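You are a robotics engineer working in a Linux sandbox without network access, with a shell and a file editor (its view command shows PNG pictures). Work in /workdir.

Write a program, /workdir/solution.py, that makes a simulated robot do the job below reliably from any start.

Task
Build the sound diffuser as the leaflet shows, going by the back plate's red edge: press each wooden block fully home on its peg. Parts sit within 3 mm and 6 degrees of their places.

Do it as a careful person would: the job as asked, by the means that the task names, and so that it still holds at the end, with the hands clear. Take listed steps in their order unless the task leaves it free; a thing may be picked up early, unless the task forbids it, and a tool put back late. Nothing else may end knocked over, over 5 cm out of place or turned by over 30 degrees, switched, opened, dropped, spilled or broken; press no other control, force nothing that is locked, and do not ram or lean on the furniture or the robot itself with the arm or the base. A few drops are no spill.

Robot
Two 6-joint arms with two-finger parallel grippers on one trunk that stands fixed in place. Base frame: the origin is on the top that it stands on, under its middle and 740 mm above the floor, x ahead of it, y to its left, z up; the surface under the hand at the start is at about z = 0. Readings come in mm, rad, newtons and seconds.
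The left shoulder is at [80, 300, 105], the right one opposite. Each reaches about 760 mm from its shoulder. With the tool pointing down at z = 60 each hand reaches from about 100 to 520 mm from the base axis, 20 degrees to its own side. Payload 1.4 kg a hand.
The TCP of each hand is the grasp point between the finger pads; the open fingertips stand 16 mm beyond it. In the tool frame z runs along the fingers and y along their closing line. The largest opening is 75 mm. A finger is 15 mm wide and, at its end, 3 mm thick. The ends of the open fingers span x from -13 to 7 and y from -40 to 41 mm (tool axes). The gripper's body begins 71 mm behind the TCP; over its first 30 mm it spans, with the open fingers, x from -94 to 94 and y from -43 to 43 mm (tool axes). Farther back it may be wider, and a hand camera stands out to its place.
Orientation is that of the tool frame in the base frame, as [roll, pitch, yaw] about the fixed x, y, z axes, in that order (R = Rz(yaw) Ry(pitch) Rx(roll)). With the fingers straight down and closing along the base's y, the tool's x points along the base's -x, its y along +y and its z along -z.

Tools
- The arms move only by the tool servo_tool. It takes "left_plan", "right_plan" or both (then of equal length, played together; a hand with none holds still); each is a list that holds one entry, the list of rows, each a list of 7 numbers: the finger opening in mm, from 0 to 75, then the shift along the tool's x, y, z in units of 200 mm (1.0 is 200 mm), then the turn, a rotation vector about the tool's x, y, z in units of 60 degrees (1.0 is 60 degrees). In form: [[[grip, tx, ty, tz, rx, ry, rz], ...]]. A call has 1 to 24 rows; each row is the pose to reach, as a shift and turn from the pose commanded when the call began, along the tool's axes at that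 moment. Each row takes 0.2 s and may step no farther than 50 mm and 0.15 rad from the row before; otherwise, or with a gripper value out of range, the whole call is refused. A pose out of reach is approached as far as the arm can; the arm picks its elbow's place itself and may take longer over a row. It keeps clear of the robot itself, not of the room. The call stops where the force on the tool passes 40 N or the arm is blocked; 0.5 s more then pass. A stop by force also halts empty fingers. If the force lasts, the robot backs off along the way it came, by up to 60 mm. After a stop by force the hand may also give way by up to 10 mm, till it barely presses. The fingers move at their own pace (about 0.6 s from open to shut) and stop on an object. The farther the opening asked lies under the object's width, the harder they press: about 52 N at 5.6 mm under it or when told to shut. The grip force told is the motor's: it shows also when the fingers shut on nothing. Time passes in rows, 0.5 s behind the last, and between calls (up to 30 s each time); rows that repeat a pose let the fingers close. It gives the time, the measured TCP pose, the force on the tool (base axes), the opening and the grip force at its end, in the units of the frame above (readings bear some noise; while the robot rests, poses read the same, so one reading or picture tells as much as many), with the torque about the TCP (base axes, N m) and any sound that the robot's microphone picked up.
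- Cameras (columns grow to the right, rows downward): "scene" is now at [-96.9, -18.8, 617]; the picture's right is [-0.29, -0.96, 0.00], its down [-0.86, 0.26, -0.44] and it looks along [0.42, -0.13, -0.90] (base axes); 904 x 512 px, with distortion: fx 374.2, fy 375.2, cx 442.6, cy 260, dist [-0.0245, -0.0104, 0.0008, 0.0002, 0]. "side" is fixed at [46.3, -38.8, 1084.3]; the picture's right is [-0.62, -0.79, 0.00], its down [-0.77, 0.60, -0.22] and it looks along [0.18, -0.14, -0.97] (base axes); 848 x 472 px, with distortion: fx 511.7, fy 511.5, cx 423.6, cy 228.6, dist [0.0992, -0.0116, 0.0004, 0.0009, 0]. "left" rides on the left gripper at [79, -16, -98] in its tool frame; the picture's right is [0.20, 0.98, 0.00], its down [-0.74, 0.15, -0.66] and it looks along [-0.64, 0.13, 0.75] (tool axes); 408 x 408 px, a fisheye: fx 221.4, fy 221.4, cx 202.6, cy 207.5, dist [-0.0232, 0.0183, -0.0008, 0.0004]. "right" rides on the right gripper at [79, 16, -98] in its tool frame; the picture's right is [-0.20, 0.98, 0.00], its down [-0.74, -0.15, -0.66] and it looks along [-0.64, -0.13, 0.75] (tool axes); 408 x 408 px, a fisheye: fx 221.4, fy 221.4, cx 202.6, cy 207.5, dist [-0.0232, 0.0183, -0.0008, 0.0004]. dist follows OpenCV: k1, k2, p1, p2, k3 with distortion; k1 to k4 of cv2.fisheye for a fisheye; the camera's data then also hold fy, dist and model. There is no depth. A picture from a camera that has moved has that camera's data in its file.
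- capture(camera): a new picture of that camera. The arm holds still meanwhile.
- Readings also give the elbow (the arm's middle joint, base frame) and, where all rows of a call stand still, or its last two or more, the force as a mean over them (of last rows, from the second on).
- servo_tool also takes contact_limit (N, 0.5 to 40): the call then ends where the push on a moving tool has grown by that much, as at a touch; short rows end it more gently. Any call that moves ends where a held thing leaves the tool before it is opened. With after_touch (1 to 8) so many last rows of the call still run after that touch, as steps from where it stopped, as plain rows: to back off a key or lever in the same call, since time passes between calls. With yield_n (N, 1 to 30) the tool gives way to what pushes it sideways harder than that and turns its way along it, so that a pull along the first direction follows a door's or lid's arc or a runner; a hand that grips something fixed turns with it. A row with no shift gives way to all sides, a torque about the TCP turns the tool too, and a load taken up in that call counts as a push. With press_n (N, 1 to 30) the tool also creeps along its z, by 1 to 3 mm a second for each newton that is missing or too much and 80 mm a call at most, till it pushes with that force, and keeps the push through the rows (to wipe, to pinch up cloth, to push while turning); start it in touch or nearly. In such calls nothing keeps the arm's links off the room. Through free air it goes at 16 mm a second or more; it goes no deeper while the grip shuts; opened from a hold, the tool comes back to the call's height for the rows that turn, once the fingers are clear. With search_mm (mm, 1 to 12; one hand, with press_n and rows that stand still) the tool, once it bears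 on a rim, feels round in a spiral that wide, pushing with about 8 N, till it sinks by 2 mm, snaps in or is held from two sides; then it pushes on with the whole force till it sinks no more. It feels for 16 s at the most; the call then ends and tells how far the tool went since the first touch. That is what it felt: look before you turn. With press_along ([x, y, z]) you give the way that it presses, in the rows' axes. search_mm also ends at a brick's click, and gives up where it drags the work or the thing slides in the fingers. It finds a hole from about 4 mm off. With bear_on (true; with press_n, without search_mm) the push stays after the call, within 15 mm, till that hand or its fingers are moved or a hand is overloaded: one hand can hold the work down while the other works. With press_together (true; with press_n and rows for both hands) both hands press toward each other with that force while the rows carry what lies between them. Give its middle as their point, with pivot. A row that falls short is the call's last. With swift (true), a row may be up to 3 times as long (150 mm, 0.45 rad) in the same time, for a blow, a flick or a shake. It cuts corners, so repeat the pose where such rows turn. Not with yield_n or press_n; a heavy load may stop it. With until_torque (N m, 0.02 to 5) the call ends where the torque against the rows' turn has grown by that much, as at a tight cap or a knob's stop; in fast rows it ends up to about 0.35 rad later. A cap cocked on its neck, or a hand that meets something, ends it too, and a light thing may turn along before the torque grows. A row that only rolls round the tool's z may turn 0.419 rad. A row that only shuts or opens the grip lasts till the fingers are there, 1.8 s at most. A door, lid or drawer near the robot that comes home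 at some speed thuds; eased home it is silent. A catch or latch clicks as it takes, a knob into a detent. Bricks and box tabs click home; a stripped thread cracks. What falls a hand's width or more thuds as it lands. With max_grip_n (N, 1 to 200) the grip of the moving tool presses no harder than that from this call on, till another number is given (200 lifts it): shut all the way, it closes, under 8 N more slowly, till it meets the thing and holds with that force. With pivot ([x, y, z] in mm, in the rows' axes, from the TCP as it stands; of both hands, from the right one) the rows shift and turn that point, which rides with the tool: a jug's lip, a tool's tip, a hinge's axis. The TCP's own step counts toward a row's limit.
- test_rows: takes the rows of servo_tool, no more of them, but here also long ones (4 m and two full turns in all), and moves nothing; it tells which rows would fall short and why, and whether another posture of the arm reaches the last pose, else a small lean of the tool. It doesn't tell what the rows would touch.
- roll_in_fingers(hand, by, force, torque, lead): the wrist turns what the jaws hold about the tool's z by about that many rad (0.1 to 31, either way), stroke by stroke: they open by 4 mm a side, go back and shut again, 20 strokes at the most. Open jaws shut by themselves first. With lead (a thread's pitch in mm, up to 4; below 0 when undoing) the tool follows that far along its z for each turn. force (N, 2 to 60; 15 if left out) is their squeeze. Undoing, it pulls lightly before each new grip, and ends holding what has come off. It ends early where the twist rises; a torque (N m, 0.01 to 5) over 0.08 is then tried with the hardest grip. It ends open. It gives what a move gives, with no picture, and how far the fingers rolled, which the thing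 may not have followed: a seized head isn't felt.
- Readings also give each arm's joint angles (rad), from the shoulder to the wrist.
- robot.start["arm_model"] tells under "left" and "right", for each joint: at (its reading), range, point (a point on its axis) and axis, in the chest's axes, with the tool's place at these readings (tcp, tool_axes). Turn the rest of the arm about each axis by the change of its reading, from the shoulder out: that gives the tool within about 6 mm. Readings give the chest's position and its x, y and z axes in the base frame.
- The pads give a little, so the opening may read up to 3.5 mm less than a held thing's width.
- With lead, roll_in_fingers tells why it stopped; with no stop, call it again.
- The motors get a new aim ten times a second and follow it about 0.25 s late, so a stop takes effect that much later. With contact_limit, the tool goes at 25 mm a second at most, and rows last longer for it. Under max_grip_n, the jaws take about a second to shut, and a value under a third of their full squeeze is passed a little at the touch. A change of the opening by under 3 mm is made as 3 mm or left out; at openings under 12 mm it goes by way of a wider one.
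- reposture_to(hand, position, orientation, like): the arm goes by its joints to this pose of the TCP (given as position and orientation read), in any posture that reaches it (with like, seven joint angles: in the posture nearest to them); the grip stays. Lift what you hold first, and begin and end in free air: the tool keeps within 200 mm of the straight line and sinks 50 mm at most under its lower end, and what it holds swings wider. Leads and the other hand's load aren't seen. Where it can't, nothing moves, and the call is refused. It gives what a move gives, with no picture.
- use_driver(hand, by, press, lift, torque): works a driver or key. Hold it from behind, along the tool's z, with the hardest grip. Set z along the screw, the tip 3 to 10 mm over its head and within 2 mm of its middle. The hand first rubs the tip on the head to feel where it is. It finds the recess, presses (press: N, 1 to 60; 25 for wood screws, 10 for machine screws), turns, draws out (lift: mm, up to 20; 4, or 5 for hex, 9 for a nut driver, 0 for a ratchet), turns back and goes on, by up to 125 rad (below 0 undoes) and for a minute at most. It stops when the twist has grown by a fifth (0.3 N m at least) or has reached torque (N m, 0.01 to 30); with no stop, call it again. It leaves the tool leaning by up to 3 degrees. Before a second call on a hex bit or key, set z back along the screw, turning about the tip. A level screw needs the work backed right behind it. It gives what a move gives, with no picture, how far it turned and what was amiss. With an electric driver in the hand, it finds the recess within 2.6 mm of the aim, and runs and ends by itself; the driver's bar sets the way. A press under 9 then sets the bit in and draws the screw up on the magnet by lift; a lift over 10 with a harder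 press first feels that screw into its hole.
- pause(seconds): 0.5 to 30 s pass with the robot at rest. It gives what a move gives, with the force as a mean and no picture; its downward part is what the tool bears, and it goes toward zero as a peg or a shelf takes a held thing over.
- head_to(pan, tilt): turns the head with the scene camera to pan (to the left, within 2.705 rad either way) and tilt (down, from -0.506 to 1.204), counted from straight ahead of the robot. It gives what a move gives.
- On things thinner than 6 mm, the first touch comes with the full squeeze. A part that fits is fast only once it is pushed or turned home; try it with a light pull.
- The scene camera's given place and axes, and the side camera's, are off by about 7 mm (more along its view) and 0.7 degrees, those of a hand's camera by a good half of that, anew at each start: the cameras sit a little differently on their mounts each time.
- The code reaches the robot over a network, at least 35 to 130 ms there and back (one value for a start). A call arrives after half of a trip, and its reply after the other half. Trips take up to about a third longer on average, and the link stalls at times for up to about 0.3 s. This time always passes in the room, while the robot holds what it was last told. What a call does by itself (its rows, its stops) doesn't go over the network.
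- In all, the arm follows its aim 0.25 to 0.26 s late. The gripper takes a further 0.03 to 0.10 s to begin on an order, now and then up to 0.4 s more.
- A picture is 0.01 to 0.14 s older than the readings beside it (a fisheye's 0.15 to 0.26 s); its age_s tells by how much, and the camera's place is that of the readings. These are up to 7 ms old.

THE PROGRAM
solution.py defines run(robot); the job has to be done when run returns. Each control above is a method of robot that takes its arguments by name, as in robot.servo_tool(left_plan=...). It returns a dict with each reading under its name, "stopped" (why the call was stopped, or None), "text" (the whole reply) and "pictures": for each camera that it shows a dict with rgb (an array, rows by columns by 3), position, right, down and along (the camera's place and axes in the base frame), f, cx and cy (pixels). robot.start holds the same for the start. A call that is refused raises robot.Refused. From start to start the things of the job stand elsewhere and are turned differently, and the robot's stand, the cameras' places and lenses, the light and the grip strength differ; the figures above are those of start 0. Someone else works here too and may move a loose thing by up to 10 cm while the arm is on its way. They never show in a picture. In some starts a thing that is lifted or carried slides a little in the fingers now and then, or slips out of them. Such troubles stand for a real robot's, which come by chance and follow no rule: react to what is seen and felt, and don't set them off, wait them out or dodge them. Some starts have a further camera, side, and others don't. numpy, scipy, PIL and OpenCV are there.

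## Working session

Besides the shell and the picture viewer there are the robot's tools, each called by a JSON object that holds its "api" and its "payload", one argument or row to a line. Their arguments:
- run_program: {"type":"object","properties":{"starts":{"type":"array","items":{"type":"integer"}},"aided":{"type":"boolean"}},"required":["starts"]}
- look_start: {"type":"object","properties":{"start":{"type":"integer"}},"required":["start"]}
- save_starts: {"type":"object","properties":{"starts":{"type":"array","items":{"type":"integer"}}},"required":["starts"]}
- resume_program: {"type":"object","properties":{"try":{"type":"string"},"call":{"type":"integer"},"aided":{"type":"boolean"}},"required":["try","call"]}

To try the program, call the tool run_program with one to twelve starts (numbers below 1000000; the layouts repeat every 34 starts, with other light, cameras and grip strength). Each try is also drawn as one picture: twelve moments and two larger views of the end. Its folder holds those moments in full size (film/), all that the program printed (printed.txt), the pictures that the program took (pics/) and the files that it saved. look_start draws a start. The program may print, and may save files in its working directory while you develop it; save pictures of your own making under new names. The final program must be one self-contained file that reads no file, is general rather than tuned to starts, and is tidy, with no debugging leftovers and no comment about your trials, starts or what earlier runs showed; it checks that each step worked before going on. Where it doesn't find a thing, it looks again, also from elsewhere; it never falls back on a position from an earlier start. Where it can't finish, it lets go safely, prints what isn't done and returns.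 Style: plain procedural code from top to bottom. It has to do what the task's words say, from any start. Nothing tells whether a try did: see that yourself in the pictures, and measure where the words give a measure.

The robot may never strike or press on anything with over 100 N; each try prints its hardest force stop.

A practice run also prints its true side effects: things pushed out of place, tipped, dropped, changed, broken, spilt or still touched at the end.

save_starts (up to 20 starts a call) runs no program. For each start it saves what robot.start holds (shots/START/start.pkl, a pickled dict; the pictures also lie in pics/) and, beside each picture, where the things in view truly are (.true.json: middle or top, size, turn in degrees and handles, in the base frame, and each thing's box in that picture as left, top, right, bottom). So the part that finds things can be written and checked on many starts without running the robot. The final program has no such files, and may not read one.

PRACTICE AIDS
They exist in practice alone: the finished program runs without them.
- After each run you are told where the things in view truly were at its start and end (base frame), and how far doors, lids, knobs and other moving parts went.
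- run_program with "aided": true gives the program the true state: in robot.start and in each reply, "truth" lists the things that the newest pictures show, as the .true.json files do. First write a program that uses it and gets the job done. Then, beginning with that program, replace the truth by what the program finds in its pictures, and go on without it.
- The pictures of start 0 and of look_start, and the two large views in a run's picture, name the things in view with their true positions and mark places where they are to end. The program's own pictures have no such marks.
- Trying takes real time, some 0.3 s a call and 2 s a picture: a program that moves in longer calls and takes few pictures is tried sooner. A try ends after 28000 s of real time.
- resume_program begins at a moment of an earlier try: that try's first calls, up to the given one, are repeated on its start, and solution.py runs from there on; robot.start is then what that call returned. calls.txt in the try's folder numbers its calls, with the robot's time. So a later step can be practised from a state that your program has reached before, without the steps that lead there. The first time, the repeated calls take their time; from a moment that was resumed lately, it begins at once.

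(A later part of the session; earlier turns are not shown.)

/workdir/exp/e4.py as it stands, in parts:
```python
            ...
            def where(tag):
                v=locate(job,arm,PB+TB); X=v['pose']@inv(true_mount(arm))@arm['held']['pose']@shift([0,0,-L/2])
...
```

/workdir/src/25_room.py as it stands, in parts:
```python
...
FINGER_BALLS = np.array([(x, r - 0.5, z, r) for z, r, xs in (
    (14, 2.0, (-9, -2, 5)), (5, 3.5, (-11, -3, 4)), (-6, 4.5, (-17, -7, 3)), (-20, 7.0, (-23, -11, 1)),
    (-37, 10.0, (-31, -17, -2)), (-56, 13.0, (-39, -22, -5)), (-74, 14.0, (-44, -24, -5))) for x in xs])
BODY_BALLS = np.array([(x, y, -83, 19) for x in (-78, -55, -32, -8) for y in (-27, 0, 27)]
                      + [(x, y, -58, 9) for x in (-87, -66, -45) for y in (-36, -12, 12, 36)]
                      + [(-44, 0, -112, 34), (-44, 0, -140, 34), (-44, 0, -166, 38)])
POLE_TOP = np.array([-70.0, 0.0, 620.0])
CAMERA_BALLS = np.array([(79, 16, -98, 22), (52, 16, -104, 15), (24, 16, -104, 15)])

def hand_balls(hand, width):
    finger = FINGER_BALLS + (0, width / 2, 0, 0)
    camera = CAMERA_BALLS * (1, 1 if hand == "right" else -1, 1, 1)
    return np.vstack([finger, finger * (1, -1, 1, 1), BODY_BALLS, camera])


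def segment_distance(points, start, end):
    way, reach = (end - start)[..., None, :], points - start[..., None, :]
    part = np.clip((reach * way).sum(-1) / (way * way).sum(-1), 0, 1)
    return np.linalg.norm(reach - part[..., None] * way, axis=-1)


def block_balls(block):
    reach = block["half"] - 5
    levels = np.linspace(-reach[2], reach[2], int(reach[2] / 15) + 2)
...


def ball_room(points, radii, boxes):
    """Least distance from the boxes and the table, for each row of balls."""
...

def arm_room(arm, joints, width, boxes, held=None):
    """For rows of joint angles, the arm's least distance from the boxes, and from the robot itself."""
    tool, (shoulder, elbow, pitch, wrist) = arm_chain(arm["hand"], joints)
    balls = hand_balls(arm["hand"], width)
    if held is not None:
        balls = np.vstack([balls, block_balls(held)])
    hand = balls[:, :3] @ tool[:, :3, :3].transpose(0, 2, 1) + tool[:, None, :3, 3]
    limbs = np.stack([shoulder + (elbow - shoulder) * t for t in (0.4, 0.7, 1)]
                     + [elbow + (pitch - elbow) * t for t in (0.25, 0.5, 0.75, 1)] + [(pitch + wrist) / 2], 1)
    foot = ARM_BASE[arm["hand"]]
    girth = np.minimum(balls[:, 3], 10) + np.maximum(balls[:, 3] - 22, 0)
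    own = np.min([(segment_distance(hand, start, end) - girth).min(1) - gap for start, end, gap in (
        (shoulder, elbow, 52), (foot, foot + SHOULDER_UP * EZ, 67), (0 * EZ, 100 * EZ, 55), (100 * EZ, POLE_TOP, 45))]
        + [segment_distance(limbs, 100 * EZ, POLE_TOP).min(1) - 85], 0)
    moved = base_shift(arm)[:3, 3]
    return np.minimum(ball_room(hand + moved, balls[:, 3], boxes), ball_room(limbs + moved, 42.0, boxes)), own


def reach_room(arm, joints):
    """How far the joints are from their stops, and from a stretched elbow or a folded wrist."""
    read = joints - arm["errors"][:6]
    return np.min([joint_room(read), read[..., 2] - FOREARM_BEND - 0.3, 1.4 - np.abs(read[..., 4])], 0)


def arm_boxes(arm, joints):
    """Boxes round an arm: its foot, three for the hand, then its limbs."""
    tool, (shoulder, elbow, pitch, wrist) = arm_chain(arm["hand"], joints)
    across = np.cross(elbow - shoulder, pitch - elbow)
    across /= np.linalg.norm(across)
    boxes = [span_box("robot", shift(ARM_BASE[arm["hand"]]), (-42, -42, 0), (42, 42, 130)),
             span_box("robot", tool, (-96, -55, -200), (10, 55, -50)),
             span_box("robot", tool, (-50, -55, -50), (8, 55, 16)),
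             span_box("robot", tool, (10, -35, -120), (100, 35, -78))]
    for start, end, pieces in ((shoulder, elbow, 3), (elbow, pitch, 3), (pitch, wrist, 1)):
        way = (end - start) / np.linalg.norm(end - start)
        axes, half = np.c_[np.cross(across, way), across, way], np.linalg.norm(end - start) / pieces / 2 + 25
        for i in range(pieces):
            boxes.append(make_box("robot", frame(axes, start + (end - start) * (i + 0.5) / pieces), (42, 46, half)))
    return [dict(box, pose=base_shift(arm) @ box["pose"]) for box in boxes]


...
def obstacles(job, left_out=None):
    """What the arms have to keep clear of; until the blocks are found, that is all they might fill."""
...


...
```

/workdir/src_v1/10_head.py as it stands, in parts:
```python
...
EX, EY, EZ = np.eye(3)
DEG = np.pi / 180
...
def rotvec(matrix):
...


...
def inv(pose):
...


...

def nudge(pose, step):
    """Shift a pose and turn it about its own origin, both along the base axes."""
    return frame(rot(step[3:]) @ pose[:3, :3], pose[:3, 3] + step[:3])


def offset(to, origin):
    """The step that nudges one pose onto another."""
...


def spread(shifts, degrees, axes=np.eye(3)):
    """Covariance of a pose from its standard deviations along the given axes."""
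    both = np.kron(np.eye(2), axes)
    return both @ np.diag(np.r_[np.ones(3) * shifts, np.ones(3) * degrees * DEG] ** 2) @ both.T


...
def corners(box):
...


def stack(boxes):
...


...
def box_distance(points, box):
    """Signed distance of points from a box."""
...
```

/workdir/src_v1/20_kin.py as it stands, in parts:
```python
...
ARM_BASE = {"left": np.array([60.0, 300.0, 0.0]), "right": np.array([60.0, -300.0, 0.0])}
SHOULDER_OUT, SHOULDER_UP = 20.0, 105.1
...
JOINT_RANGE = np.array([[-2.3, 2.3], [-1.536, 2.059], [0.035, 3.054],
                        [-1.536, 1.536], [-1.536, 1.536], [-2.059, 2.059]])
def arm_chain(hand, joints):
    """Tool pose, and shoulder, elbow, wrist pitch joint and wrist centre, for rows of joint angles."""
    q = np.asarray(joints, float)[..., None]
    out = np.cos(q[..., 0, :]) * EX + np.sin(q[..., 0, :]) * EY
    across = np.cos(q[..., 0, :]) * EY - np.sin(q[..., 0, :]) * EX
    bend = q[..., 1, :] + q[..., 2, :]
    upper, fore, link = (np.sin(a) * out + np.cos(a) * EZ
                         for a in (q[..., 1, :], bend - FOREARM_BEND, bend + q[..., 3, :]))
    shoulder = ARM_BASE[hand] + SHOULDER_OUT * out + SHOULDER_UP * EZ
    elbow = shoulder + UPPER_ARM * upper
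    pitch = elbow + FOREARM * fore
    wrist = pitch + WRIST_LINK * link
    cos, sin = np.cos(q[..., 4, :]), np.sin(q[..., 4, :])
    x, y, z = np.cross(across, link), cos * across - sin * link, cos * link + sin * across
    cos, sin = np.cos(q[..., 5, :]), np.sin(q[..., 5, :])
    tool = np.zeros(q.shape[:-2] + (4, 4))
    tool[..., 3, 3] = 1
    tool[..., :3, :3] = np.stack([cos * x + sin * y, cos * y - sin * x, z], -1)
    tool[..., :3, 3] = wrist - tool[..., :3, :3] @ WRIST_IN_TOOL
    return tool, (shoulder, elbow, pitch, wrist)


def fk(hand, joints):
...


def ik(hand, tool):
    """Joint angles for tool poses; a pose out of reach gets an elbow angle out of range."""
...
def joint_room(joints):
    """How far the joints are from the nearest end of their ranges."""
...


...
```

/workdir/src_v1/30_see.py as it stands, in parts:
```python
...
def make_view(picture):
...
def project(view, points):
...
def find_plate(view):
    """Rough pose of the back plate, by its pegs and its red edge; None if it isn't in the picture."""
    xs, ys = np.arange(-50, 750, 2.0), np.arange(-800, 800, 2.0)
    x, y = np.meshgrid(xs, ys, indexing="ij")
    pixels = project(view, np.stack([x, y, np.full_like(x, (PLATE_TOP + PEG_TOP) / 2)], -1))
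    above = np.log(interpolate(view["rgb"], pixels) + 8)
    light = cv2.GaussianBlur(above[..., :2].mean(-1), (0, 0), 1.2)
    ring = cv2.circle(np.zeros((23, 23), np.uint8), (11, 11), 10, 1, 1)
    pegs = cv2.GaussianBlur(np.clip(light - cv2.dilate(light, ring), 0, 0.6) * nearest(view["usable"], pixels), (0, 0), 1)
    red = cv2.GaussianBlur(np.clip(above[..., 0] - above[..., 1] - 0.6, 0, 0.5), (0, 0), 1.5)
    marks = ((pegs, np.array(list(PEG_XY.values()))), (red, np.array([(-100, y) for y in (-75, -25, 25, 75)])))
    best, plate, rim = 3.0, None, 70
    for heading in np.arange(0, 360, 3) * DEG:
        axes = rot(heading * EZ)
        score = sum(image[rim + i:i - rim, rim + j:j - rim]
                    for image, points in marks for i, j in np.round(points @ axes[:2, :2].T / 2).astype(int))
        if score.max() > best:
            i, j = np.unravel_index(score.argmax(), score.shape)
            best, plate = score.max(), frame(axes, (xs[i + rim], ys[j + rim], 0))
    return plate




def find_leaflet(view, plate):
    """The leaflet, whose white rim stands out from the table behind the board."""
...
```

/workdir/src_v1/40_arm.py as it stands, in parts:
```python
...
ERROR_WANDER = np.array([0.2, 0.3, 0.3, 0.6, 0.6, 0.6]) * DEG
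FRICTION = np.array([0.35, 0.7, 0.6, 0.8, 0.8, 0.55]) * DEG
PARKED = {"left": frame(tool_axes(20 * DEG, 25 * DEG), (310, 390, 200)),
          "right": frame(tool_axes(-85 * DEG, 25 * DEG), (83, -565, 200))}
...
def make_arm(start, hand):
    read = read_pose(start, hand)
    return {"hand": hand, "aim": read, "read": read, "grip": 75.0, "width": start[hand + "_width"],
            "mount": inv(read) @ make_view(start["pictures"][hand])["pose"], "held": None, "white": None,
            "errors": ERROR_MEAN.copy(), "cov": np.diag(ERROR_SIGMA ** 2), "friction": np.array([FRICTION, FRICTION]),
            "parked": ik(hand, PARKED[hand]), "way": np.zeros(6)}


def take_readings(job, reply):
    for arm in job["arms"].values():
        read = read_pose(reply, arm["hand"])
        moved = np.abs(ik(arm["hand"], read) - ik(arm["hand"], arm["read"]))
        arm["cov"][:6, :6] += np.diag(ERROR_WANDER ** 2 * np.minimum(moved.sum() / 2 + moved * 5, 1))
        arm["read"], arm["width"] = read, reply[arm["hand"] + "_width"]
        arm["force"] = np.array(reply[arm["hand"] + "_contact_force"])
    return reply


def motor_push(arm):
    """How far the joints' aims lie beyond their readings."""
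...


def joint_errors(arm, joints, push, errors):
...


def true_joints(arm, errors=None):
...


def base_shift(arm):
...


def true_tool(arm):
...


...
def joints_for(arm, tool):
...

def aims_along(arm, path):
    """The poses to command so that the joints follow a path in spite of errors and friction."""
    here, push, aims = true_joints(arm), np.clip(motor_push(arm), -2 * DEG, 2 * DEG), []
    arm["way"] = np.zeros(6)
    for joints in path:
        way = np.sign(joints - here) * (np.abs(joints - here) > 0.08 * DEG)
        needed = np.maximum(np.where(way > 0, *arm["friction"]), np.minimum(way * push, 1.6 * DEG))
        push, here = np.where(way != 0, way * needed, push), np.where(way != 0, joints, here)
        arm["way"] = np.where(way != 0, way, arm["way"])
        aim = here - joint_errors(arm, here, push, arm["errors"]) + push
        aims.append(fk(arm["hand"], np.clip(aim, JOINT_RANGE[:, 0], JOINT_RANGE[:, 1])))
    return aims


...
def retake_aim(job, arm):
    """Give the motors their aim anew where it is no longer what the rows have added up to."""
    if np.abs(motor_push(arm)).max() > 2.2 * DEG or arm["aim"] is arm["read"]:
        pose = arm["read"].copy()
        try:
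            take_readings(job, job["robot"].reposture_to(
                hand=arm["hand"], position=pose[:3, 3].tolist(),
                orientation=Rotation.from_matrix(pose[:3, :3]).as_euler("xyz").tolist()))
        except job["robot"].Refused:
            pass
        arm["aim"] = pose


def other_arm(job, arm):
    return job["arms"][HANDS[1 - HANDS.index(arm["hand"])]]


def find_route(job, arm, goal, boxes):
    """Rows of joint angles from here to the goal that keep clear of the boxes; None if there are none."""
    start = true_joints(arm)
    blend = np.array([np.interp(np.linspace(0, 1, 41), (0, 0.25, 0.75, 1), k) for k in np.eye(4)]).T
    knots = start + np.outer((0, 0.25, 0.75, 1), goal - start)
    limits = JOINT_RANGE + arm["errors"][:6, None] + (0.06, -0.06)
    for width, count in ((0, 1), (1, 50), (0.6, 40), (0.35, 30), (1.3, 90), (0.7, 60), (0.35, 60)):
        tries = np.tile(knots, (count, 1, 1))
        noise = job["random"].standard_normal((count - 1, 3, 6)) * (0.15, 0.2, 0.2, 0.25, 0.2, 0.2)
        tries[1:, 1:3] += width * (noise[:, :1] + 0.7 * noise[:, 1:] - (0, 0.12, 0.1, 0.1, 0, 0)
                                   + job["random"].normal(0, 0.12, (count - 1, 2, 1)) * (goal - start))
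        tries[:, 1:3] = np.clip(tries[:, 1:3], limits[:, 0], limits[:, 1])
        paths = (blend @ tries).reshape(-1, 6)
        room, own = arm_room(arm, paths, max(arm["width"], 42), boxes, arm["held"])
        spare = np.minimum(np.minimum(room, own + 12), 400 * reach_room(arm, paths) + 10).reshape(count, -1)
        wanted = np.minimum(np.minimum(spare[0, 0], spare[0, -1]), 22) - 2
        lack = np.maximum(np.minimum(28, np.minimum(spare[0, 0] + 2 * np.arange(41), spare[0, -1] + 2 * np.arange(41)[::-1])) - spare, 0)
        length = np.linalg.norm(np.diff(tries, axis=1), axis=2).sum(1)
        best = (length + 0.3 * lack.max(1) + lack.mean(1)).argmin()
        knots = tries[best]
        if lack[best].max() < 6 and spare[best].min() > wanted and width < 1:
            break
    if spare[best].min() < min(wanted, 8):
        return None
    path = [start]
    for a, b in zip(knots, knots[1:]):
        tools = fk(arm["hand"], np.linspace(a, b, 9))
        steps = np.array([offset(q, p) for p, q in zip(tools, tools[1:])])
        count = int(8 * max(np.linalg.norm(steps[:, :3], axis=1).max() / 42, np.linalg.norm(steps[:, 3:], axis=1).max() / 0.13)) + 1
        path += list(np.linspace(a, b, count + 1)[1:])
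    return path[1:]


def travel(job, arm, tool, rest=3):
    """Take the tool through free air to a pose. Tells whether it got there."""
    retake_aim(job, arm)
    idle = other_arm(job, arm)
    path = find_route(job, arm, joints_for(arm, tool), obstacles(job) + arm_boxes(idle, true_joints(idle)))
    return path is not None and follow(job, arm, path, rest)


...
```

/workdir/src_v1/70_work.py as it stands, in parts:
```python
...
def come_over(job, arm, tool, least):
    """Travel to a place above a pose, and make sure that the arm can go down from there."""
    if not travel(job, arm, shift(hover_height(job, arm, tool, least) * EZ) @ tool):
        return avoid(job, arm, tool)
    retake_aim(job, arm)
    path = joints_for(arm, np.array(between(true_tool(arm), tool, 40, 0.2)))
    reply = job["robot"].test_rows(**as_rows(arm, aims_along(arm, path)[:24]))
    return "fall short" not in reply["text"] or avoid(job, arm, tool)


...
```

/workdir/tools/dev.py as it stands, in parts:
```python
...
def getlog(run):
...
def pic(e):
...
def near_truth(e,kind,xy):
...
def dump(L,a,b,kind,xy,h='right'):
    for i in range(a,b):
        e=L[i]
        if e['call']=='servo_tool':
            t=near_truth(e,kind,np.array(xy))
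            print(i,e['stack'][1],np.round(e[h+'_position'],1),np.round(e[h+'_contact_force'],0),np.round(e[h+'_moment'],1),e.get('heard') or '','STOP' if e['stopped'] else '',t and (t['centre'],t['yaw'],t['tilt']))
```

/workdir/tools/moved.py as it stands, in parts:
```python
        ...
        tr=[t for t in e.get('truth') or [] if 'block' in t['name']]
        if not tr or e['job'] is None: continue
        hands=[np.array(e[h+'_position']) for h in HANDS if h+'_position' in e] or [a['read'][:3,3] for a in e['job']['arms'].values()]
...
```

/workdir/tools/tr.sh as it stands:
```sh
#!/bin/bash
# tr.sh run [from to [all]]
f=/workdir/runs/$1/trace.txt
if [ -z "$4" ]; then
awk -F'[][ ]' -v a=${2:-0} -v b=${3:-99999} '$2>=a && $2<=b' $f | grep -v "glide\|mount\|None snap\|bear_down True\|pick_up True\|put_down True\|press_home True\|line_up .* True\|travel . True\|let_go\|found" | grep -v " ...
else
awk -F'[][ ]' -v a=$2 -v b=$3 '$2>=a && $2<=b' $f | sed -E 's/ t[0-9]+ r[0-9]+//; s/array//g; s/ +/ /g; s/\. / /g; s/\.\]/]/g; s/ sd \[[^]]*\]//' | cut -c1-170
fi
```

```bash
cd /workdir && sed -i "s/e\['job'\] is None/e.get('job') is None/" tools/moved.py && OMP_NUM_THREADS=1 python3 tools/moved.py 011_start0 012_start25 012_start5 012_start1 012_start11 012_start3 012_start22 | cut -c1-200 | head -40; cat > /tmp/a.py <<'E'
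import sys,re,collections; sys.path.insert(0,'tools')
from dev import *
C=collections.Counter()
for run in ('011_start0','012_start25','012_start5','012_start1','012_start11','012_start3','012_start22'):
    L=getlog(run)
    for i,e in enumerate(L):
        if e['call'] in('servo_tool','test_rows','reposture_to'):
            for line in e['text'].split('\n'):
                if re.search('short|reach|meet|leant|blocked',line) and 'every row' not in line:
                    k=(e['call'],re.sub(r'-?[\d.]+','N',line)[:330]); C[k]+=1
                    if 'leant' in line: print(run,i,e['stack'][:5],line)
for k,v in C.most_common(12): print(v,k)
E
OMP_NUM_THREADS=1 python3 /tmp/a.py
```

```text
011_start0 138 ['play', 'follow', 'travel', 'come_over'] orange [ 396. -398.   37.] -55.0 0 hand dist 96 believed [ 380. -441.   38.]
012_start5 366 ['play', 'follow', 'travel', 'come_over'] teal [253.  94.  33.] -171.0 90 hand dist 86 believed [280. 135.  33.]
012_start5 650 ['play', 'set_grip', 'put_down', 'let_go'] brown [ 364. -331.   33.] -99.0 90 hand dist 69 believed [ 362. -324.   62.]
012_start5 751 ['play', 'bear_down', 'press_home', 'carry_out'] beige [ 321. -223.   61.] 4.0 5 hand dist 99 believed [ 318. -232.   43.]
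012_start5 751 ['play', 'bear_down', 'press_home', 'carry_out'] teal [ 360. -131.   90.] -87.0 5 hand dist 119 believed [ 364. -142.   68.]
012_start5 751 ['play', 'bear_down', 'press_home', 'carry_out'] orange [ 318. -178.   74.] 3.0 5 hand dist 81 believed [ 318. -186.   56.]
012_start5 751 ['play', 'bear_down', 'press_home', 'carry_out'] beige [360. -86.  65.] -87.0 5 hand dist 155 believed [364. -96.  43.]
012_start5 751 ['play', 'bear_down', 'press_home', 'carry_out'] teal [268. -90.  82.] 4.0 5 hand dist 111 believed [274. -96.  68.]
012_start5 751 ['play', 'bear_down', 'press_home', 'carry_out'] teal [ 364. -221.   90.] -88.0 5 hand dist 113 believed [ 364. -232.   68.]
012_start3 245 ['play', 'follow', 'glide', 'pick_up'] orange [220.  72.  37.] -87.0 0 hand dist 56 believed [196.  85.  37.]
012_start22 385 ['play', 'follow', 'glide', 'put_down', 'let_go'] the right forearm leant on something, up to 6 N
012_start22 386 ['play', 'follow', 'glide', 'put_down', 'let_go'] the right forearm leant on something, up to 5 N
012_start22 388 ['play', 'set_grip', 'put_down', 'let_go', 'carry_out'] the right forearm leant on something, up to 5 N
14 ('test_rows', "right hand would fall short: row N (row N: the arm would meet the robot's body; short by N mm and N rad; no clear posture reaches the last pose from here; it does with the tool turned by [N, N, N] rad about the base axes)")
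9 ('test_rows', "right hand would fall short: row N, N, N (row N: the arm would meet the robot's body; short by N mm and N rad; no clear posture reaches the last pose from here; it does with the tool turned by [N, N, N] rad about the base axes)")
5 ('servo_tool', "right hand out of reach, approached as far as the arm can: row N (row N: the arm would meet the robot's body; short by N mm and N rad)")
3 ('servo_tool', 'the right forearm leant on something, up to N N')
1 ('test_rows', "right hand would fall short: row N, N (row N: the arm would meet the robot's body; short by N mm and N rad; no clear posture reaches the last pose from here; it does with the tool turned by [N, N, N] rad about the base axes)")
1 ('servo_tool', 'right hand out of reach, approached as far as the arm can: row N (row N: joint N at its end (N is at the shoulder); short by N mm and N rad)')
1 ('servo_tool', "left hand out of reach, approached as far as the arm can: row N (row N: the arm would meet the robot's body; short by N mm and N rad)")
1 ('test_rows', "right hand would fall short: row N, N (row N: the arm would meet the robot's body; short by N mm and N rad; another posture of the arm reaches the last pose)")
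1 ('servo_tool', "right hand out of reach, approached as far as the arm can: row N (row N: the arm can't take that pose from this posture; short by N mm and N rad)")
```

```bash
cd /workdir && tools/tr.sh 012_start3 238 252 all; tools/tr.sh 012_start22 360 392 all; cat > /tmp/a.py <<'E'
import sys,re,collections; sys.path.insert(0,'tools')
from dev import *
np.set_printoptions(precision=0)
L=getlog('012_start22'); job=L[386]['job']; arm=job['arms']['right']; q=true_joints(arm); tool,ch=arm_chain('right',q); print(q/DEG,tool[:3,3],tool[:3,2]*100,ch)
lim=np.array([ch[1]+(ch[2]-ch[1])*t for t in np.linspace(0,1,9)]+[(ch[2]+ch[3])/2,ch[3]])
for b in obstacles(job):
    d=box_distance(lim,b)
    if d.min()<75: print(b['kind'],b['pose'][:3,3],d)
L3=getlog('012_start3')
for i in range(240,250): print(i,L3[i]['call'],L3[i].get('left_position'),near_truth(L3[i],'orange',np.array([200,80])))
E
OMP_NUM_THREADS=1 python3 /tmp/a.py
```

```text
[239] bear_down True
[241] glide True off [ 2.7 -0 2 0.2 -0.5 -0.2] push [-0.2 0.5 -1 0.7 0.4 -0.4] F [-3 0 -3]
[241] press_home True
[241] PLAN (3, 0) orange [196 85 37] z [ 0 -0 1] sock 5.8 right cost 0.3 lean 10 -> (3, 0) lean 10
[242] travel r True [196 84 135] off [-2 -0.9 3.4 0.6 -0.2 0.5]
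[244] look r miss [-2.3 -0.5 -1.6 -1.1 -0.6 0.1] sup 0.91/1 
[245] glide True off [ 1.6 0.4 -3.1 -0.1 -0.2 0 ] push [-0.3 -0.9 0.5 -0.5 0.7 -0.3] F [2 7 2]
[246] look r miss [ 0.4 -0.3 -1.1 -0.2 -0.1 -0 ] sup 0.65/1 
[246] avoid False
[246] pick_up False
[248] glide True off [ 2.4 5 3.1 1.9 -0.7 0.1] push [-0.3 1.8 -1.6 2.5 0.7 -0.2] F [-2 -7 -3]
[248] let_go None
[249] glide True off [ 0.7 1.9 1.7 0.5 -0.1 -0 ] push [-0.3 1.4 -0.9 1.5 0.7 -0.2] F [-3 -7 -3]
[251] travel r True [ 76 -570 200] off [ 1.5 1.4 0.7 -0.2 0.4 0.2]
[252] found 7 in 2 least 0.71
[360] look r miss [ 1.1 -0.7 -0 0.2 -0 0 ] sup 0.86/1 
[361] glide True off [-0.1 0.9 -4.3 -0.2 0.4 0.1] push [-0.4 -2.1 1.6 -1.5 0.7 0.7] F [8 8 1]
[362] look r miss [-0.2 0.5 -0.8 -0.1 -0 -0.1] sup 0.81/1 
[363] glide True off [-2.1 -0.6 -4.9 -0.4 0.5 0.2] push [-0.4 -2 1.3 -1.6 0.6 -0.6] F [5 8 2]
[364] glide True off [ 3.6 3.4 4.5 0.7 -0.9 0 ] push [-0.4 -1.6 0 -1.3 -0.6 -0.6] F [ 0 1 -3]
[365] glide True off [-1.9 -3 -1.4 -0.4 0.3 0.1] push [-0.3 -1.2 0.5 0.5 0.6 0.8] F [5 6 2]
[367] glide True off [ 3.2 2.1 3.9 1.3 -1.1 -0 ] push [-0.2 2 -2.1 2.6 0.4 0.9] F [-7 -7 -3]
[368] mount [-0.1 0.7 -1.3] [-0.7 0.2 5.2 0.6 0.1 -0.1]
[368] pick_up True
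[369] travel r True [ 389 -407 134] off [ 1.3 2.9 -4.3 1.6 -0.6 -0.3]
[371] look r miss [ 1.4 -1.3 -0.2 0.7 0.1 -0.2] sup 0.86/1 held [-27.9 -0.8 21.6] 0.92
[372] glide True off [ 2.6 4.5 12.8 -1 1 1.9] push [-0.5 1.9 1.7 -3.1 -0.7 0.4] F [ 2 3 10]
[373] look r miss [-0.3 -0.2 0.4 -0.1 0.1 0 ] sup 0.83/1 held [-27.7 -0.7 21.5] 0.94
[374] glide True off [ 3.8 6.5 25 -1.9 1.3 2.7] push [-1.5 4.1 2.9 -5.6 2.3 2.1] F [ 0 6 21]
[375] glide True off [ 4.3 7.8 25.8 -2 1.4 3.1] push [-2.7 4.2 2.8 -5.6 3.5 3.1] F [ 1 8 21]
[376] glide True off [ 4.2 7.7 25.9 -1.9 1.4 3.2] push [-2.8 4.4 2.7 -5.4 3.4 3.4] F [ 2 8 20]
[376] avoid False
[376] put_down False
[377] glide True off [ -9.3 -12.9 -9.4 2.1 -2.4 -4 ] push [-0.2 -1.2 -1.5 2.3 0.2 0.3] F [ 0 -0 -2]
[380] travel r True [392 143 154] off [ 8.4 -5.3 2.3 -0.9 -1.4 -1.1]
[382] look r miss [-2.7 2.4 0.9 -0.8 0 -0 ] sup 0.86/1 held [-28.8 -0.8 22.7] 0.88
[383] glide True off [ 3.2 -0.2 3.3 0.2 -1.3 -0.7] push [-0 1.7 0.4 0.5 2.2 0 ] F [3 0 1]
[384] look r miss [ 1.1 -1.2 -0.3 -0 -0.1 -0 ] sup 0.86/1 held [-28.7 -0.9 22.5] 0.90
[385] glide True off [ 3.2 1.2 6.3 1 -1.2 -0.3] push [ 0.1 2.3 0.7 1.1 1.6 -0.6] F [-3 -1 3]
[386] glide True off [ 1 0.5 5 0.8 -0.3 -0 ] push [ 0.1 2 0.8 1.6 1.2 -0.7] F [-4 -1 2]
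[387] glide True off [ 1.4 -0.5 3.3 0.2 -0.6 -0.2] push [ 0.1 2.1 0.8 1.8 -0.5 -0.8] F [0 0 2]
[389] glide True off [ 1.6 1.4 -1.7 0.3 -0.5 0.1] push [ 0.1 -2 0.1 1.7 -0.4 -0.3] F [ 1 -1 -3]
[389] put_down True
[391] glide True off [ 1.2 0 8.2 1 -1.4 -0.1] push [ 0.1 2 -0.1 2 -0.4 -0.2] F [-8 -3 -1]
[391] let_go None
[ 35.  54.  63.  48.  61. 103.] [388. 136.  91.] [-40.  78. -47.] (array([  76., -288.,  105.]), array([ 251., -165.,  260.]), array([451., -23., 202.]), array([467., -12., 131.]))
leaflet [ 596. -106.  111.] [321. 296. 271. 246. 221. 196. 171. 146. 121.  98.  75.]
240 servo_tool [310.0, 387.9, 198.0] {'name': 'orange diffuser block', 'centre': [195.0, 89.0, 37.0], 'size': [42.0, 42.0, 50.0], 'yaw': -89.0, 'tilt': 0, 'foot_top_z': [12.0, 62.0]}
241 servo_tool [310.0, 387.9, 198.0] {'name': 'orange diffuser block', 'centre': [195.0, 89.0, 37.0], 'size': [42.0, 42.0, 50.0], 'yaw': -89.0, 'tilt': 0, 'foot_top_z': [12.0, 62.0]}
242 servo_tool [310.0, 388.0, 198.0] {'name': 'orange diffuser block', 'centre': [195.0, 89.0, 37.0], 'size': [42.0, 42.0, 50.0], 'yaw': -89.0, 'tilt': 0, 'foot_top_z': [12.0, 62.0]}
243 test_rows None {'name': 'orange diffuser block', 'centre': [195.0, 89.0, 37.0], 'size': [42.0, 42.0, 50.0], 'yaw': -89.0, 'tilt': 0, 'foot_top_z': [12.0, 62.0]}
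244 capture None {'name': 'orange diffuser block', 'centre': [195.0, 89.0, 37.0], 'size': [42.0, 42.0, 50.0], 'yaw': -89.0, 'tilt': 0, 'foot_top_z': [12.0, 62.0]}
245 servo_tool [310.0, 388.0, 198.0] {'name': 'orange diffuser block', 'centre': [220.0, 72.0, 37.0], 'size': [42.0, 42.0, 50.0], 'yaw': -87.0, 'tilt': 0, 'foot_top_z': [12.0, 62.0]}
246 capture None {'name': 'orange diffuser block', 'centre': [220.0, 72.0, 37.0], 'size': [42.0, 42.0, 50.0], 'yaw': -87.0, 'tilt': 0, 'foot_top_z': [12.0, 62.0]}
247 servo_tool [310.0, 388.0, 198.0] {'name': 'orange diffuser block', 'centre': [220.0, 72.0, 37.0], 'size': [42.0, 42.0, 50.0], 'yaw': -87.0, 'tilt': 0, 'foot_top_z': [12.0, 62.0]}
248 servo_tool [310.0, 388.0, 198.0] {'name': 'orange diffuser block', 'centre': [220.0, 72.0, 37.0], 'size': [42.0, 42.0, 50.0], 'yaw': -87.0, 'tilt': 0, 'foot_top_z': [12.0, 62.0]}
249 servo_tool [310.0, 388.0, 198.0] {'name': 'orange diffuser block', 'centre': [220.0, 72.0, 37.0], 'size': [42.0, 42.0, 50.0], 'yaw': -87.0, 'tilt': 0, 'foot_top_z': [12.0, 62.0]}
```

```bash
cd /workdir && OMP_NUM_THREADS=1 python3 tools/stall.py 012_start22 372 374 385 | cut -c1-260; cat > /tmp/a.py <<'E'
import sys,re,collections; sys.path.insert(0,'tools')
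from dev import *
np.set_printoptions(precision=0)
L=getlog('012_start22'); job=L[386]['job']; print(L[385]['t'],L[385]['right_elbow'],corners(job['leaflet']))
i=[k for k,e in enumerate(L) if e['call']=='capture' and e['kw']['camera']=='scene' and k>386][0]
v=make_view(pic(L[i])); im=cv2.imread(L[i]['file']); arm=job['arms']['right']; tool,ch=arm_chain('right',true_joints(arm))
for p in list(corners(job['leaflet']))+[ch[2],ch[3],ch[3]*(1,1,0)]:
    u=project(v,np.array(p,float)); cv2.circle(im,(int(u[0]),int(u[1])),3,(0,0,255),-1)
top=np.hstack([cv2.resize(cv2.imread(L[i]['file']),(452,452)) for i in (373,384)])
cv2.imwrite('v/a.png',np.vstack([top,cv2.resize(im,(904,im.shape[0]*904//im.shape[1]))]))
E
OMP_NUM_THREADS=1 python3 /tmp/a.py; ls runs/012_start22/film
```

```text
372 tool [ 391.5 -402.2  107.3] z [ 0.  -0.9 -0.5] y [-1. -0.  0.] q [ 10.   24.9 109.2  63.5 -60.4 -72.4] F [1.9, 3.3, 10.1] M [1.1, 0.45, -0.36]
  table 47.6 [-87. -36. -58.   9.] [ 423.3 -309.2   56.6]
   brown [ 307.  -355.1   32.9] [20.8 20.8 49.9] d 1.2 [-87.  36. -58.   9.] {'name': 'brown diffuser block', 'centre': [308.0, -363.0, 33.0], 'size': [42.0, 42.0, 100.0], 'yaw': -21.0, 'tilt': 90, 'foot_top_z': [12.0, 54.0]}
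  line of action passes (tool axes) [-70.8  45.7 -78.3] dir [ 0.7 -0.1 -0.7]
374 tool [ 392.8 -400.2  108.2] z [ 0.  -0.9 -0.5] y [-1. -0.  0.] q [ 10.5  25.1 109.3  63.6 -61.3 -72.5] F [0.1, 6.4, 20.6] M [2.27, 0.79, -0.69]
  table 46.9 [-87. -36. -58.   9.] [ 423.  -307.6   55.9]
   brown [ 307.  -355.2   33. ] [20.8 20.8 49.9] d 1.3 [-87.  36. -58.   9.] {'name': 'brown diffuser block', 'centre': [308.0, -364.0, 33.0], 'size': [42.0, 42.0, 100.0], 'yaw': -1.0, 'tilt': 90, 'foot_top_z': [12.0, 54.0]}
  line of action passes (tool axes) [-76.   39.2 -75.9] dir [ 0.7  0.  -0.7]
385 tool [395.1 144.   90.8] z [-0.4  0.8 -0.5] y [0.9 0.5 0.1] q [ 35.3  54.1  62.8  48.4  60.7 103.3] F [-3.2, -0.8, 3.4] M [-0.03, -0.06, -0.03]
  table 30.9 [-87. -36. -58.   9.] [410.3  47.   39.9]
  line of action passes (tool axes) [  0.4   5.  -14.6] dir [ 0.7 -0.6 -0.2]
499.1 [251.0, -163.9, 259.0] [[ 475. -312.    2.]
 [ 609. -316.  267.]
 [ 490.  108.    2.]
 [ 624.  103.  267.]
 [ 569. -315.  -45.]
 [ 703. -320.  220.]
 [ 584.  105.  -45.]
 [ 717.  100.  220.]]
00_0s.png
01_35s.png
02_85s.png
03_134s.png
04_188s.png
05_296s.png
06_410s.png
07_593s.png
08_685s.png
09_804s.png
10_991s.png
11_1113s.png
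```

View /workdir/v/a.png

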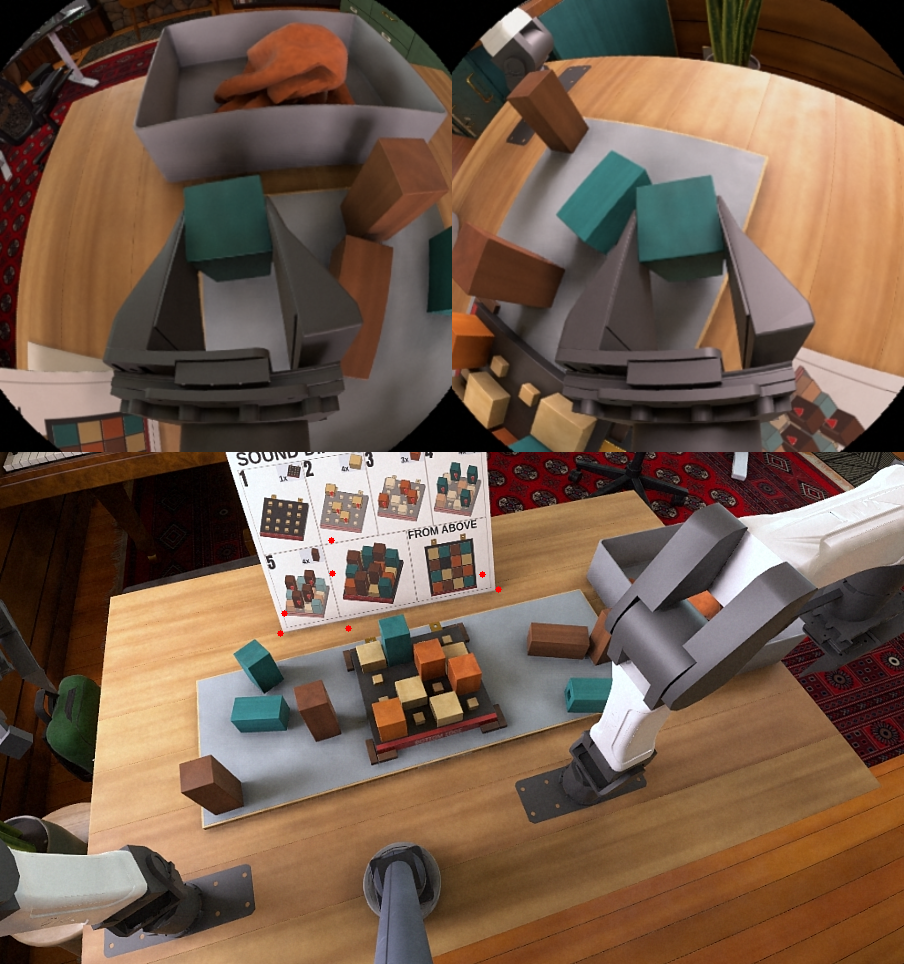

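```bash
cd /workdir && python3 - <<'E'
def edit(p,*pairs):
    s=open(p).read()
    for a,b in pairs:
        assert s.count(a)==1,(p,a,s.count(a))
        s=s.replace(a,b)
    open(p,'w').write(s)
def cut(p,a,b,new):
    s=open(p).read(); i=s.index(a); j=s.index(b,i) if b else len(s)
    open(p,'w').write(s[:i]+new+s[j:])

edit('src/20_kin.py',
('"""Tool pose, and shoulder, elbow, wrist pitch joint and wrist centre, for rows of joint angles."""',
 '"""Tool pose, and shoulder, elbow, pitch joint, wrist centre and wrist motor, for rows of joint angles."""'),
("return tool, (shoulder, elbow, pitch, wrist)","return tool, (shoulder, elbow, pitch, wrist, wrist - 44 * x)"))

cut('src/25_room.py','def hand_balls','def segment_distance','''def hand_balls(hand, width, held=None):
    finger = FINGER_BALLS + (0, width / 2, 0, 0)
    camera = CAMERA_BALLS * (1, 1 if hand == "right" else -1, 1, 1)
    load = [] if held is None else [block_balls(held)]
    return np.vstack([finger, finger * (1, -1, 1, 1), BODY_BALLS, camera] + load)


''')
cut('src/25_room.py','def arm_room','def reach_room','''def arm_points(hand, joints, balls):
    """For rows of joint angles, the hand's balls, points along the limbs, and shoulder and elbow."""
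    tool, (shoulder, elbow, pitch, wrist, motor) = arm_chain(hand, joints)
    limbs = ([shoulder + (elbow - shoulder) * t for t in (0.4, 0.7, 1)]
             + [elbow + (pitch - elbow) * t for t in (0.25, 0.5, 0.75, 1)] + [(pitch + wrist) / 2, motor])
    return apply_each(tool, balls[:, :3]), np.stack(limbs, 1), shoulder, elbow


def arm_room(arm, joints, width, boxes, held=None):
    """For rows of joint angles, the arm's least distance from the boxes and the table."""
    balls, moved = hand_balls(arm["hand"], width, held), base_shift(arm)[:3, 3]
    hand, limbs, _, _ = arm_points(arm["hand"], joints, balls)
    return np.minimum(ball_room(hand + moved, balls[:, 3], boxes), ball_room(limbs + moved, 42.0, boxes))


def own_room(arm, joints, width, held=None):
    """For rows of joint angles, about how far the arm is from where the robot stops it short of itself."""
    balls, foot = hand_balls(arm["hand"], width, held), ARM_BASE[arm["hand"]]
    hand, limbs, shoulder, elbow = arm_points(arm["hand"], joints - arm["errors"][:6], balls)
    girth = np.minimum(balls[:, 3], 10) + np.maximum(balls[:, 3] - 22, 0)
    parts = ((shoulder, elbow, 52), (foot, foot + SHOULDER_UP * EZ, 67), (0 * EZ, 100 * EZ, 55), (100 * EZ, POLE_TOP, 45))
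    return np.min([(segment_distance(hand, start, end) - girth).min(1) - gap for start, end, gap in parts]
                  + [segment_distance(limbs, 100 * EZ, POLE_TOP).min(1) - 85], 0)


''')
edit('src/25_room.py',
("    tool, (shoulder, elbow, pitch, wrist) = arm_chain(arm[\"hand\"], joints)\n    across","    tool, (shoulder, elbow, pitch, wrist, motor) = arm_chain(arm[\"hand\"], joints)\n    across"),
("(pitch, wrist, 1)):","(pitch, wrist, 1), (wrist, motor, 1)):"))
edit('src/10_head.py',("def nudge(pose, step):",'''def apply_each(poses, points):
    return points @ poses[:, :3, :3].transpose(0, 2, 1) + poses[:, None, :3, 3]


def nudge(pose, step):'''))
edit('src/30_see.py',("    return plate\n\n\n\n\ndef","    return plate\n\n\ndef"))

# ---- arm
edit('src/40_arm.py',
("FRICTION = np.array([0.35, 0.7, 0.6, 0.8, 0.8, 0.55]) * DEG\n",
"""# How far a joint's aim has to lead it, forward and backward, and by how many rows the wrist lags the arm.
FRICTION = np.array([[0.33, 0.8, 0.72, 0.72, 0.62, 0.52], [0.38, 0.95, 1.2, 0.8, 0.66, 0.54]]) * DEG
LAG = np.array([0, 0, 0, 0.65, 0.65, 0.6])
"""),
('''"friction": np.array([FRICTION, FRICTION]),
            "parked": ik(hand, PARKED[hand]), "way": np.zeros(6)}''','''"friction": FRICTION.copy(),
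            "parked": ik(hand, PARKED[hand]), "way": np.zeros(6), "aim_lost": False}'''),
('''        arm["force"] = np.array(reply[arm["hand"] + "_contact_force"])
''','''        arm["force"] = np.array(reply[arm["hand"] + "_contact_force"])
    job["snaps"] += "snap" in str(reply.get("heard"))
'''))
cut('src/40_arm.py','def aims_along','def other_arm','''def in_range(arm, joints):
    """The tool's poses for joint angles that are kept within their ranges."""
    return fk(arm["hand"], np.clip(joints, JOINT_RANGE[:, 0], JOINT_RANGE[:, 1]))


def aims_along(arm, path):
    """The poses to command so that the joints follow a path in spite of errors, friction and lag."""
    here, push, aims = true_joints(arm), np.clip(motor_push(arm), -2 * DEG, 2 * DEG), []
    padded = np.vstack([here, path, path[-1]])
    arm["way"] = np.zeros(6)
    for joints, speed in zip(path, (padded[2:] - padded[:-2]) / 2):
        way = np.sign(joints - here) * (np.abs(joints - here) > 0.08 * DEG)
        needed = np.maximum(np.where(way > 0, *arm["friction"]), np.minimum(way * push, 1.6 * DEG))
        push, here = np.where(way != 0, way * needed, push), np.where(way != 0, joints, here)
        arm["way"] = np.where(way != 0, way, arm["way"])
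        aims.append(here - joint_errors(arm, here, push, arm["errors"]) + push + LAG * speed)
    return in_range(arm, np.array(aims))


def between(start, end, stride, angle, eased=False):
    """Poses along the straight way between two poses, without the first."""
    step = offset(end, start)
    count = int(max(np.linalg.norm(step[:3]) / stride, np.linalg.norm(step[3:]) / angle)) + 1
    parts = np.arange(1, count) / count
    if eased:
        parts = parts - 0.1 * np.sin(2 * np.pi * parts)
    return [nudge(start, step * part) for part in parts] + [end]


def as_rows(arm, poses):
    steps = [inv(arm["aim"]) @ pose for pose in poses]
    rows = [[float(arm["grip"])] + (s[:3, 3] / 200).tolist() + (rotvec(s[:3, :3]) / (60 * DEG)).tolist() for s in steps]
    return {arm["hand"] + "_plan": [rows]}


def test_aims(job, arm, aims):
    """What the robot says about going through some poses."""
    return job["robot"].test_rows(**as_rows(arm, aims[-24:]))["text"]


def play(job, arm, aims):
    """Send poses to the arm as rows. Tells whether they ran without a stop."""
    poses = [arm["aim"]]
    for aim in aims:
        poses += between(poses[-1], aim, 48, 0.145)
    for first in range(1, len(poses), 24):
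        reply = take_readings(job, job["robot"].servo_tool(**as_rows(arm, poses[first:first + 24])))
        arm["aim"] = poses[first:first + 24][-1]
        if reply["stopped"]:
            arm["aim"], arm["aim_lost"] = arm["read"], True
            return False
        if "out of reach" in reply["text"]:
            arm["aim_lost"] = True
            retake_aim(job, arm)
    return True


def follow(job, arm, path, rest):
    """Move the joints along a path and wait for some rows. Tells whether the arm went unhindered."""
    if len(path) > 18:
        return follow(job, arm, path[:len(path) // 2], 1) and follow(job, arm, path[len(path) // 2:], rest)
    before = ik(arm["hand"], arm["read"])
    if not play(job, arm, aims_along(arm, list(path) + [path[-1]] * rest)):
        return False
    needed = arm["way"] * motor_push(arm)
    slid = (np.abs(ik(arm["hand"], arm["read"]) - before) > 0.1 * DEG) & (needed > 0) & (needed < 1.8 * DEG)
    if rest > 1:
        arm["friction"] += 0.35 * (needed - arm["friction"]) * slid * (arm["way"] == [[1], [-1]])
    return True


def glide(job, arm, tool, stride=15.0, rest=2):
    """Move the tool in a straight line."""
    path = joints_for(arm, np.array(between(true_tool(arm), tool, stride, 0.07, True)))
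    return joint_room(path).min() > -0.15 and follow(job, arm, path, rest)


def set_grip(job, arm, width):
    arm["grip"] = width
    return play(job, arm, [arm["aim"]])


def retake_aim(job, arm):
    """Give the motors their aim anew where it is no longer what the rows have added up to."""
    if arm["aim_lost"] or np.abs(motor_push(arm)).max() > 2.5 * DEG:
        pose = arm["read"]
        try:
            take_readings(job, job["robot"].reposture_to(
                hand=arm["hand"], position=pose[:3, 3].tolist(),
                orientation=Rotation.from_matrix(pose[:3, :3]).as_euler("xyz").tolist()))
            arm["aim"], arm["aim_lost"] = pose, False
        except job["robot"].Refused:
            arm["aim_lost"] = True


''')
edit('src/40_arm.py',
('''        room, own = arm_room(arm, paths, max(arm["width"], 42), boxes, arm["held"])
        spare = np.minimum(np.minimum(room, own + 12), 400 * reach_room(arm, paths) + 10).reshape(count, -1)
''','''        spare = np.min([arm_room(arm, paths, opening, boxes, arm["held"]), own_room(arm, paths, opening, arm["held"]) + 12,
                        400 * reach_room(arm, paths) + 10], 0).reshape(count, -1)
'''),
('''        lack = np.maximum(np.minimum(28, np.minimum(spare[0, 0] + 2 * np.arange(41), spare[0, -1] + 2 * np.arange(41)[::-1])) - spare, 0)
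''','''        lack = np.maximum(np.minimum(np.minimum(spare[0, 0] + ramp, spare[0, -1] + ramp[::-1]), 28) - spare, 0)
'''),
('''    limits = JOINT_RANGE + arm["errors"][:6, None] + (0.06, -0.06)
''','''    limits = JOINT_RANGE + arm["errors"][:6, None] + (0.06, -0.06)
    opening, ramp = max(arm["width"], arm["grip"]), 2 * np.arange(41)
'''),
('''        steps = np.array([offset(q, p) for p, q in zip(tools, tools[1:])])
        count = int(8 * max(np.linalg.norm(steps[:, :3], axis=1).max() / 42, np.linalg.norm(steps[:, 3:], axis=1).max() / 0.13)) + 1
        path += list(np.linspace(a, b, count + 1)[1:])
''','''        steps = np.array([offset(q, p) for p, q in zip(tools, tools[1:])]).reshape(-1, 2, 3)
        count = int(8 * (np.linalg.norm(steps, axis=2) / (40, 0.12)).max()) + 1
        path += list(np.linspace(a, b, count + 1)[1:])
'''),
('''    return path is not None and follow(job, arm, path, rest)
''','''    return path is not None and follow(job, arm, path, rest) and distance(true_tool(arm), tool) < 30
'''))
edit('src/10_head.py',("def spread(",'''def distance(pose, other):
    return np.linalg.norm(pose[..., :3, 3] - other[..., :3, 3], axis=-1)


def spread('''))
E
grep -n "distance" src/*.py | grep -v "box_distance\|segment_distance"
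```

```text
src/10_head.py:90:def distance(pose, other):
src/10_head.py:135:    """Signed distance of points from a box."""
src/25_room.py:35:    """Least distance from the boxes and the table, for each row of balls."""
src/25_room.py:56:    """For rows of joint angles, the arm's least distance from the boxes and the table."""
src/30_see.py:103:        distance = sum((f - m) ** 2 / v for f, m, v in zip(features, means, variances))
src/30_see.py:104:        odds.append((1 + distance / 6) ** -4.5 / np.sqrt(variances[0] * variances[1] * variances[2]))
src/40_arm.py:228:    return path is not None and follow(job, arm, path, rest) and distance(true_tool(arm), tool) < 30
src/50_look.py:126:    distance = np.linalg.norm(way, axis=-1)
src/50_look.py:127:    return np.clip((way * normals).sum(-1) / distance - 0.15, 0, 0.6) * np.minimum(view["focal"][0] / distance, 1.2) ** 2
```

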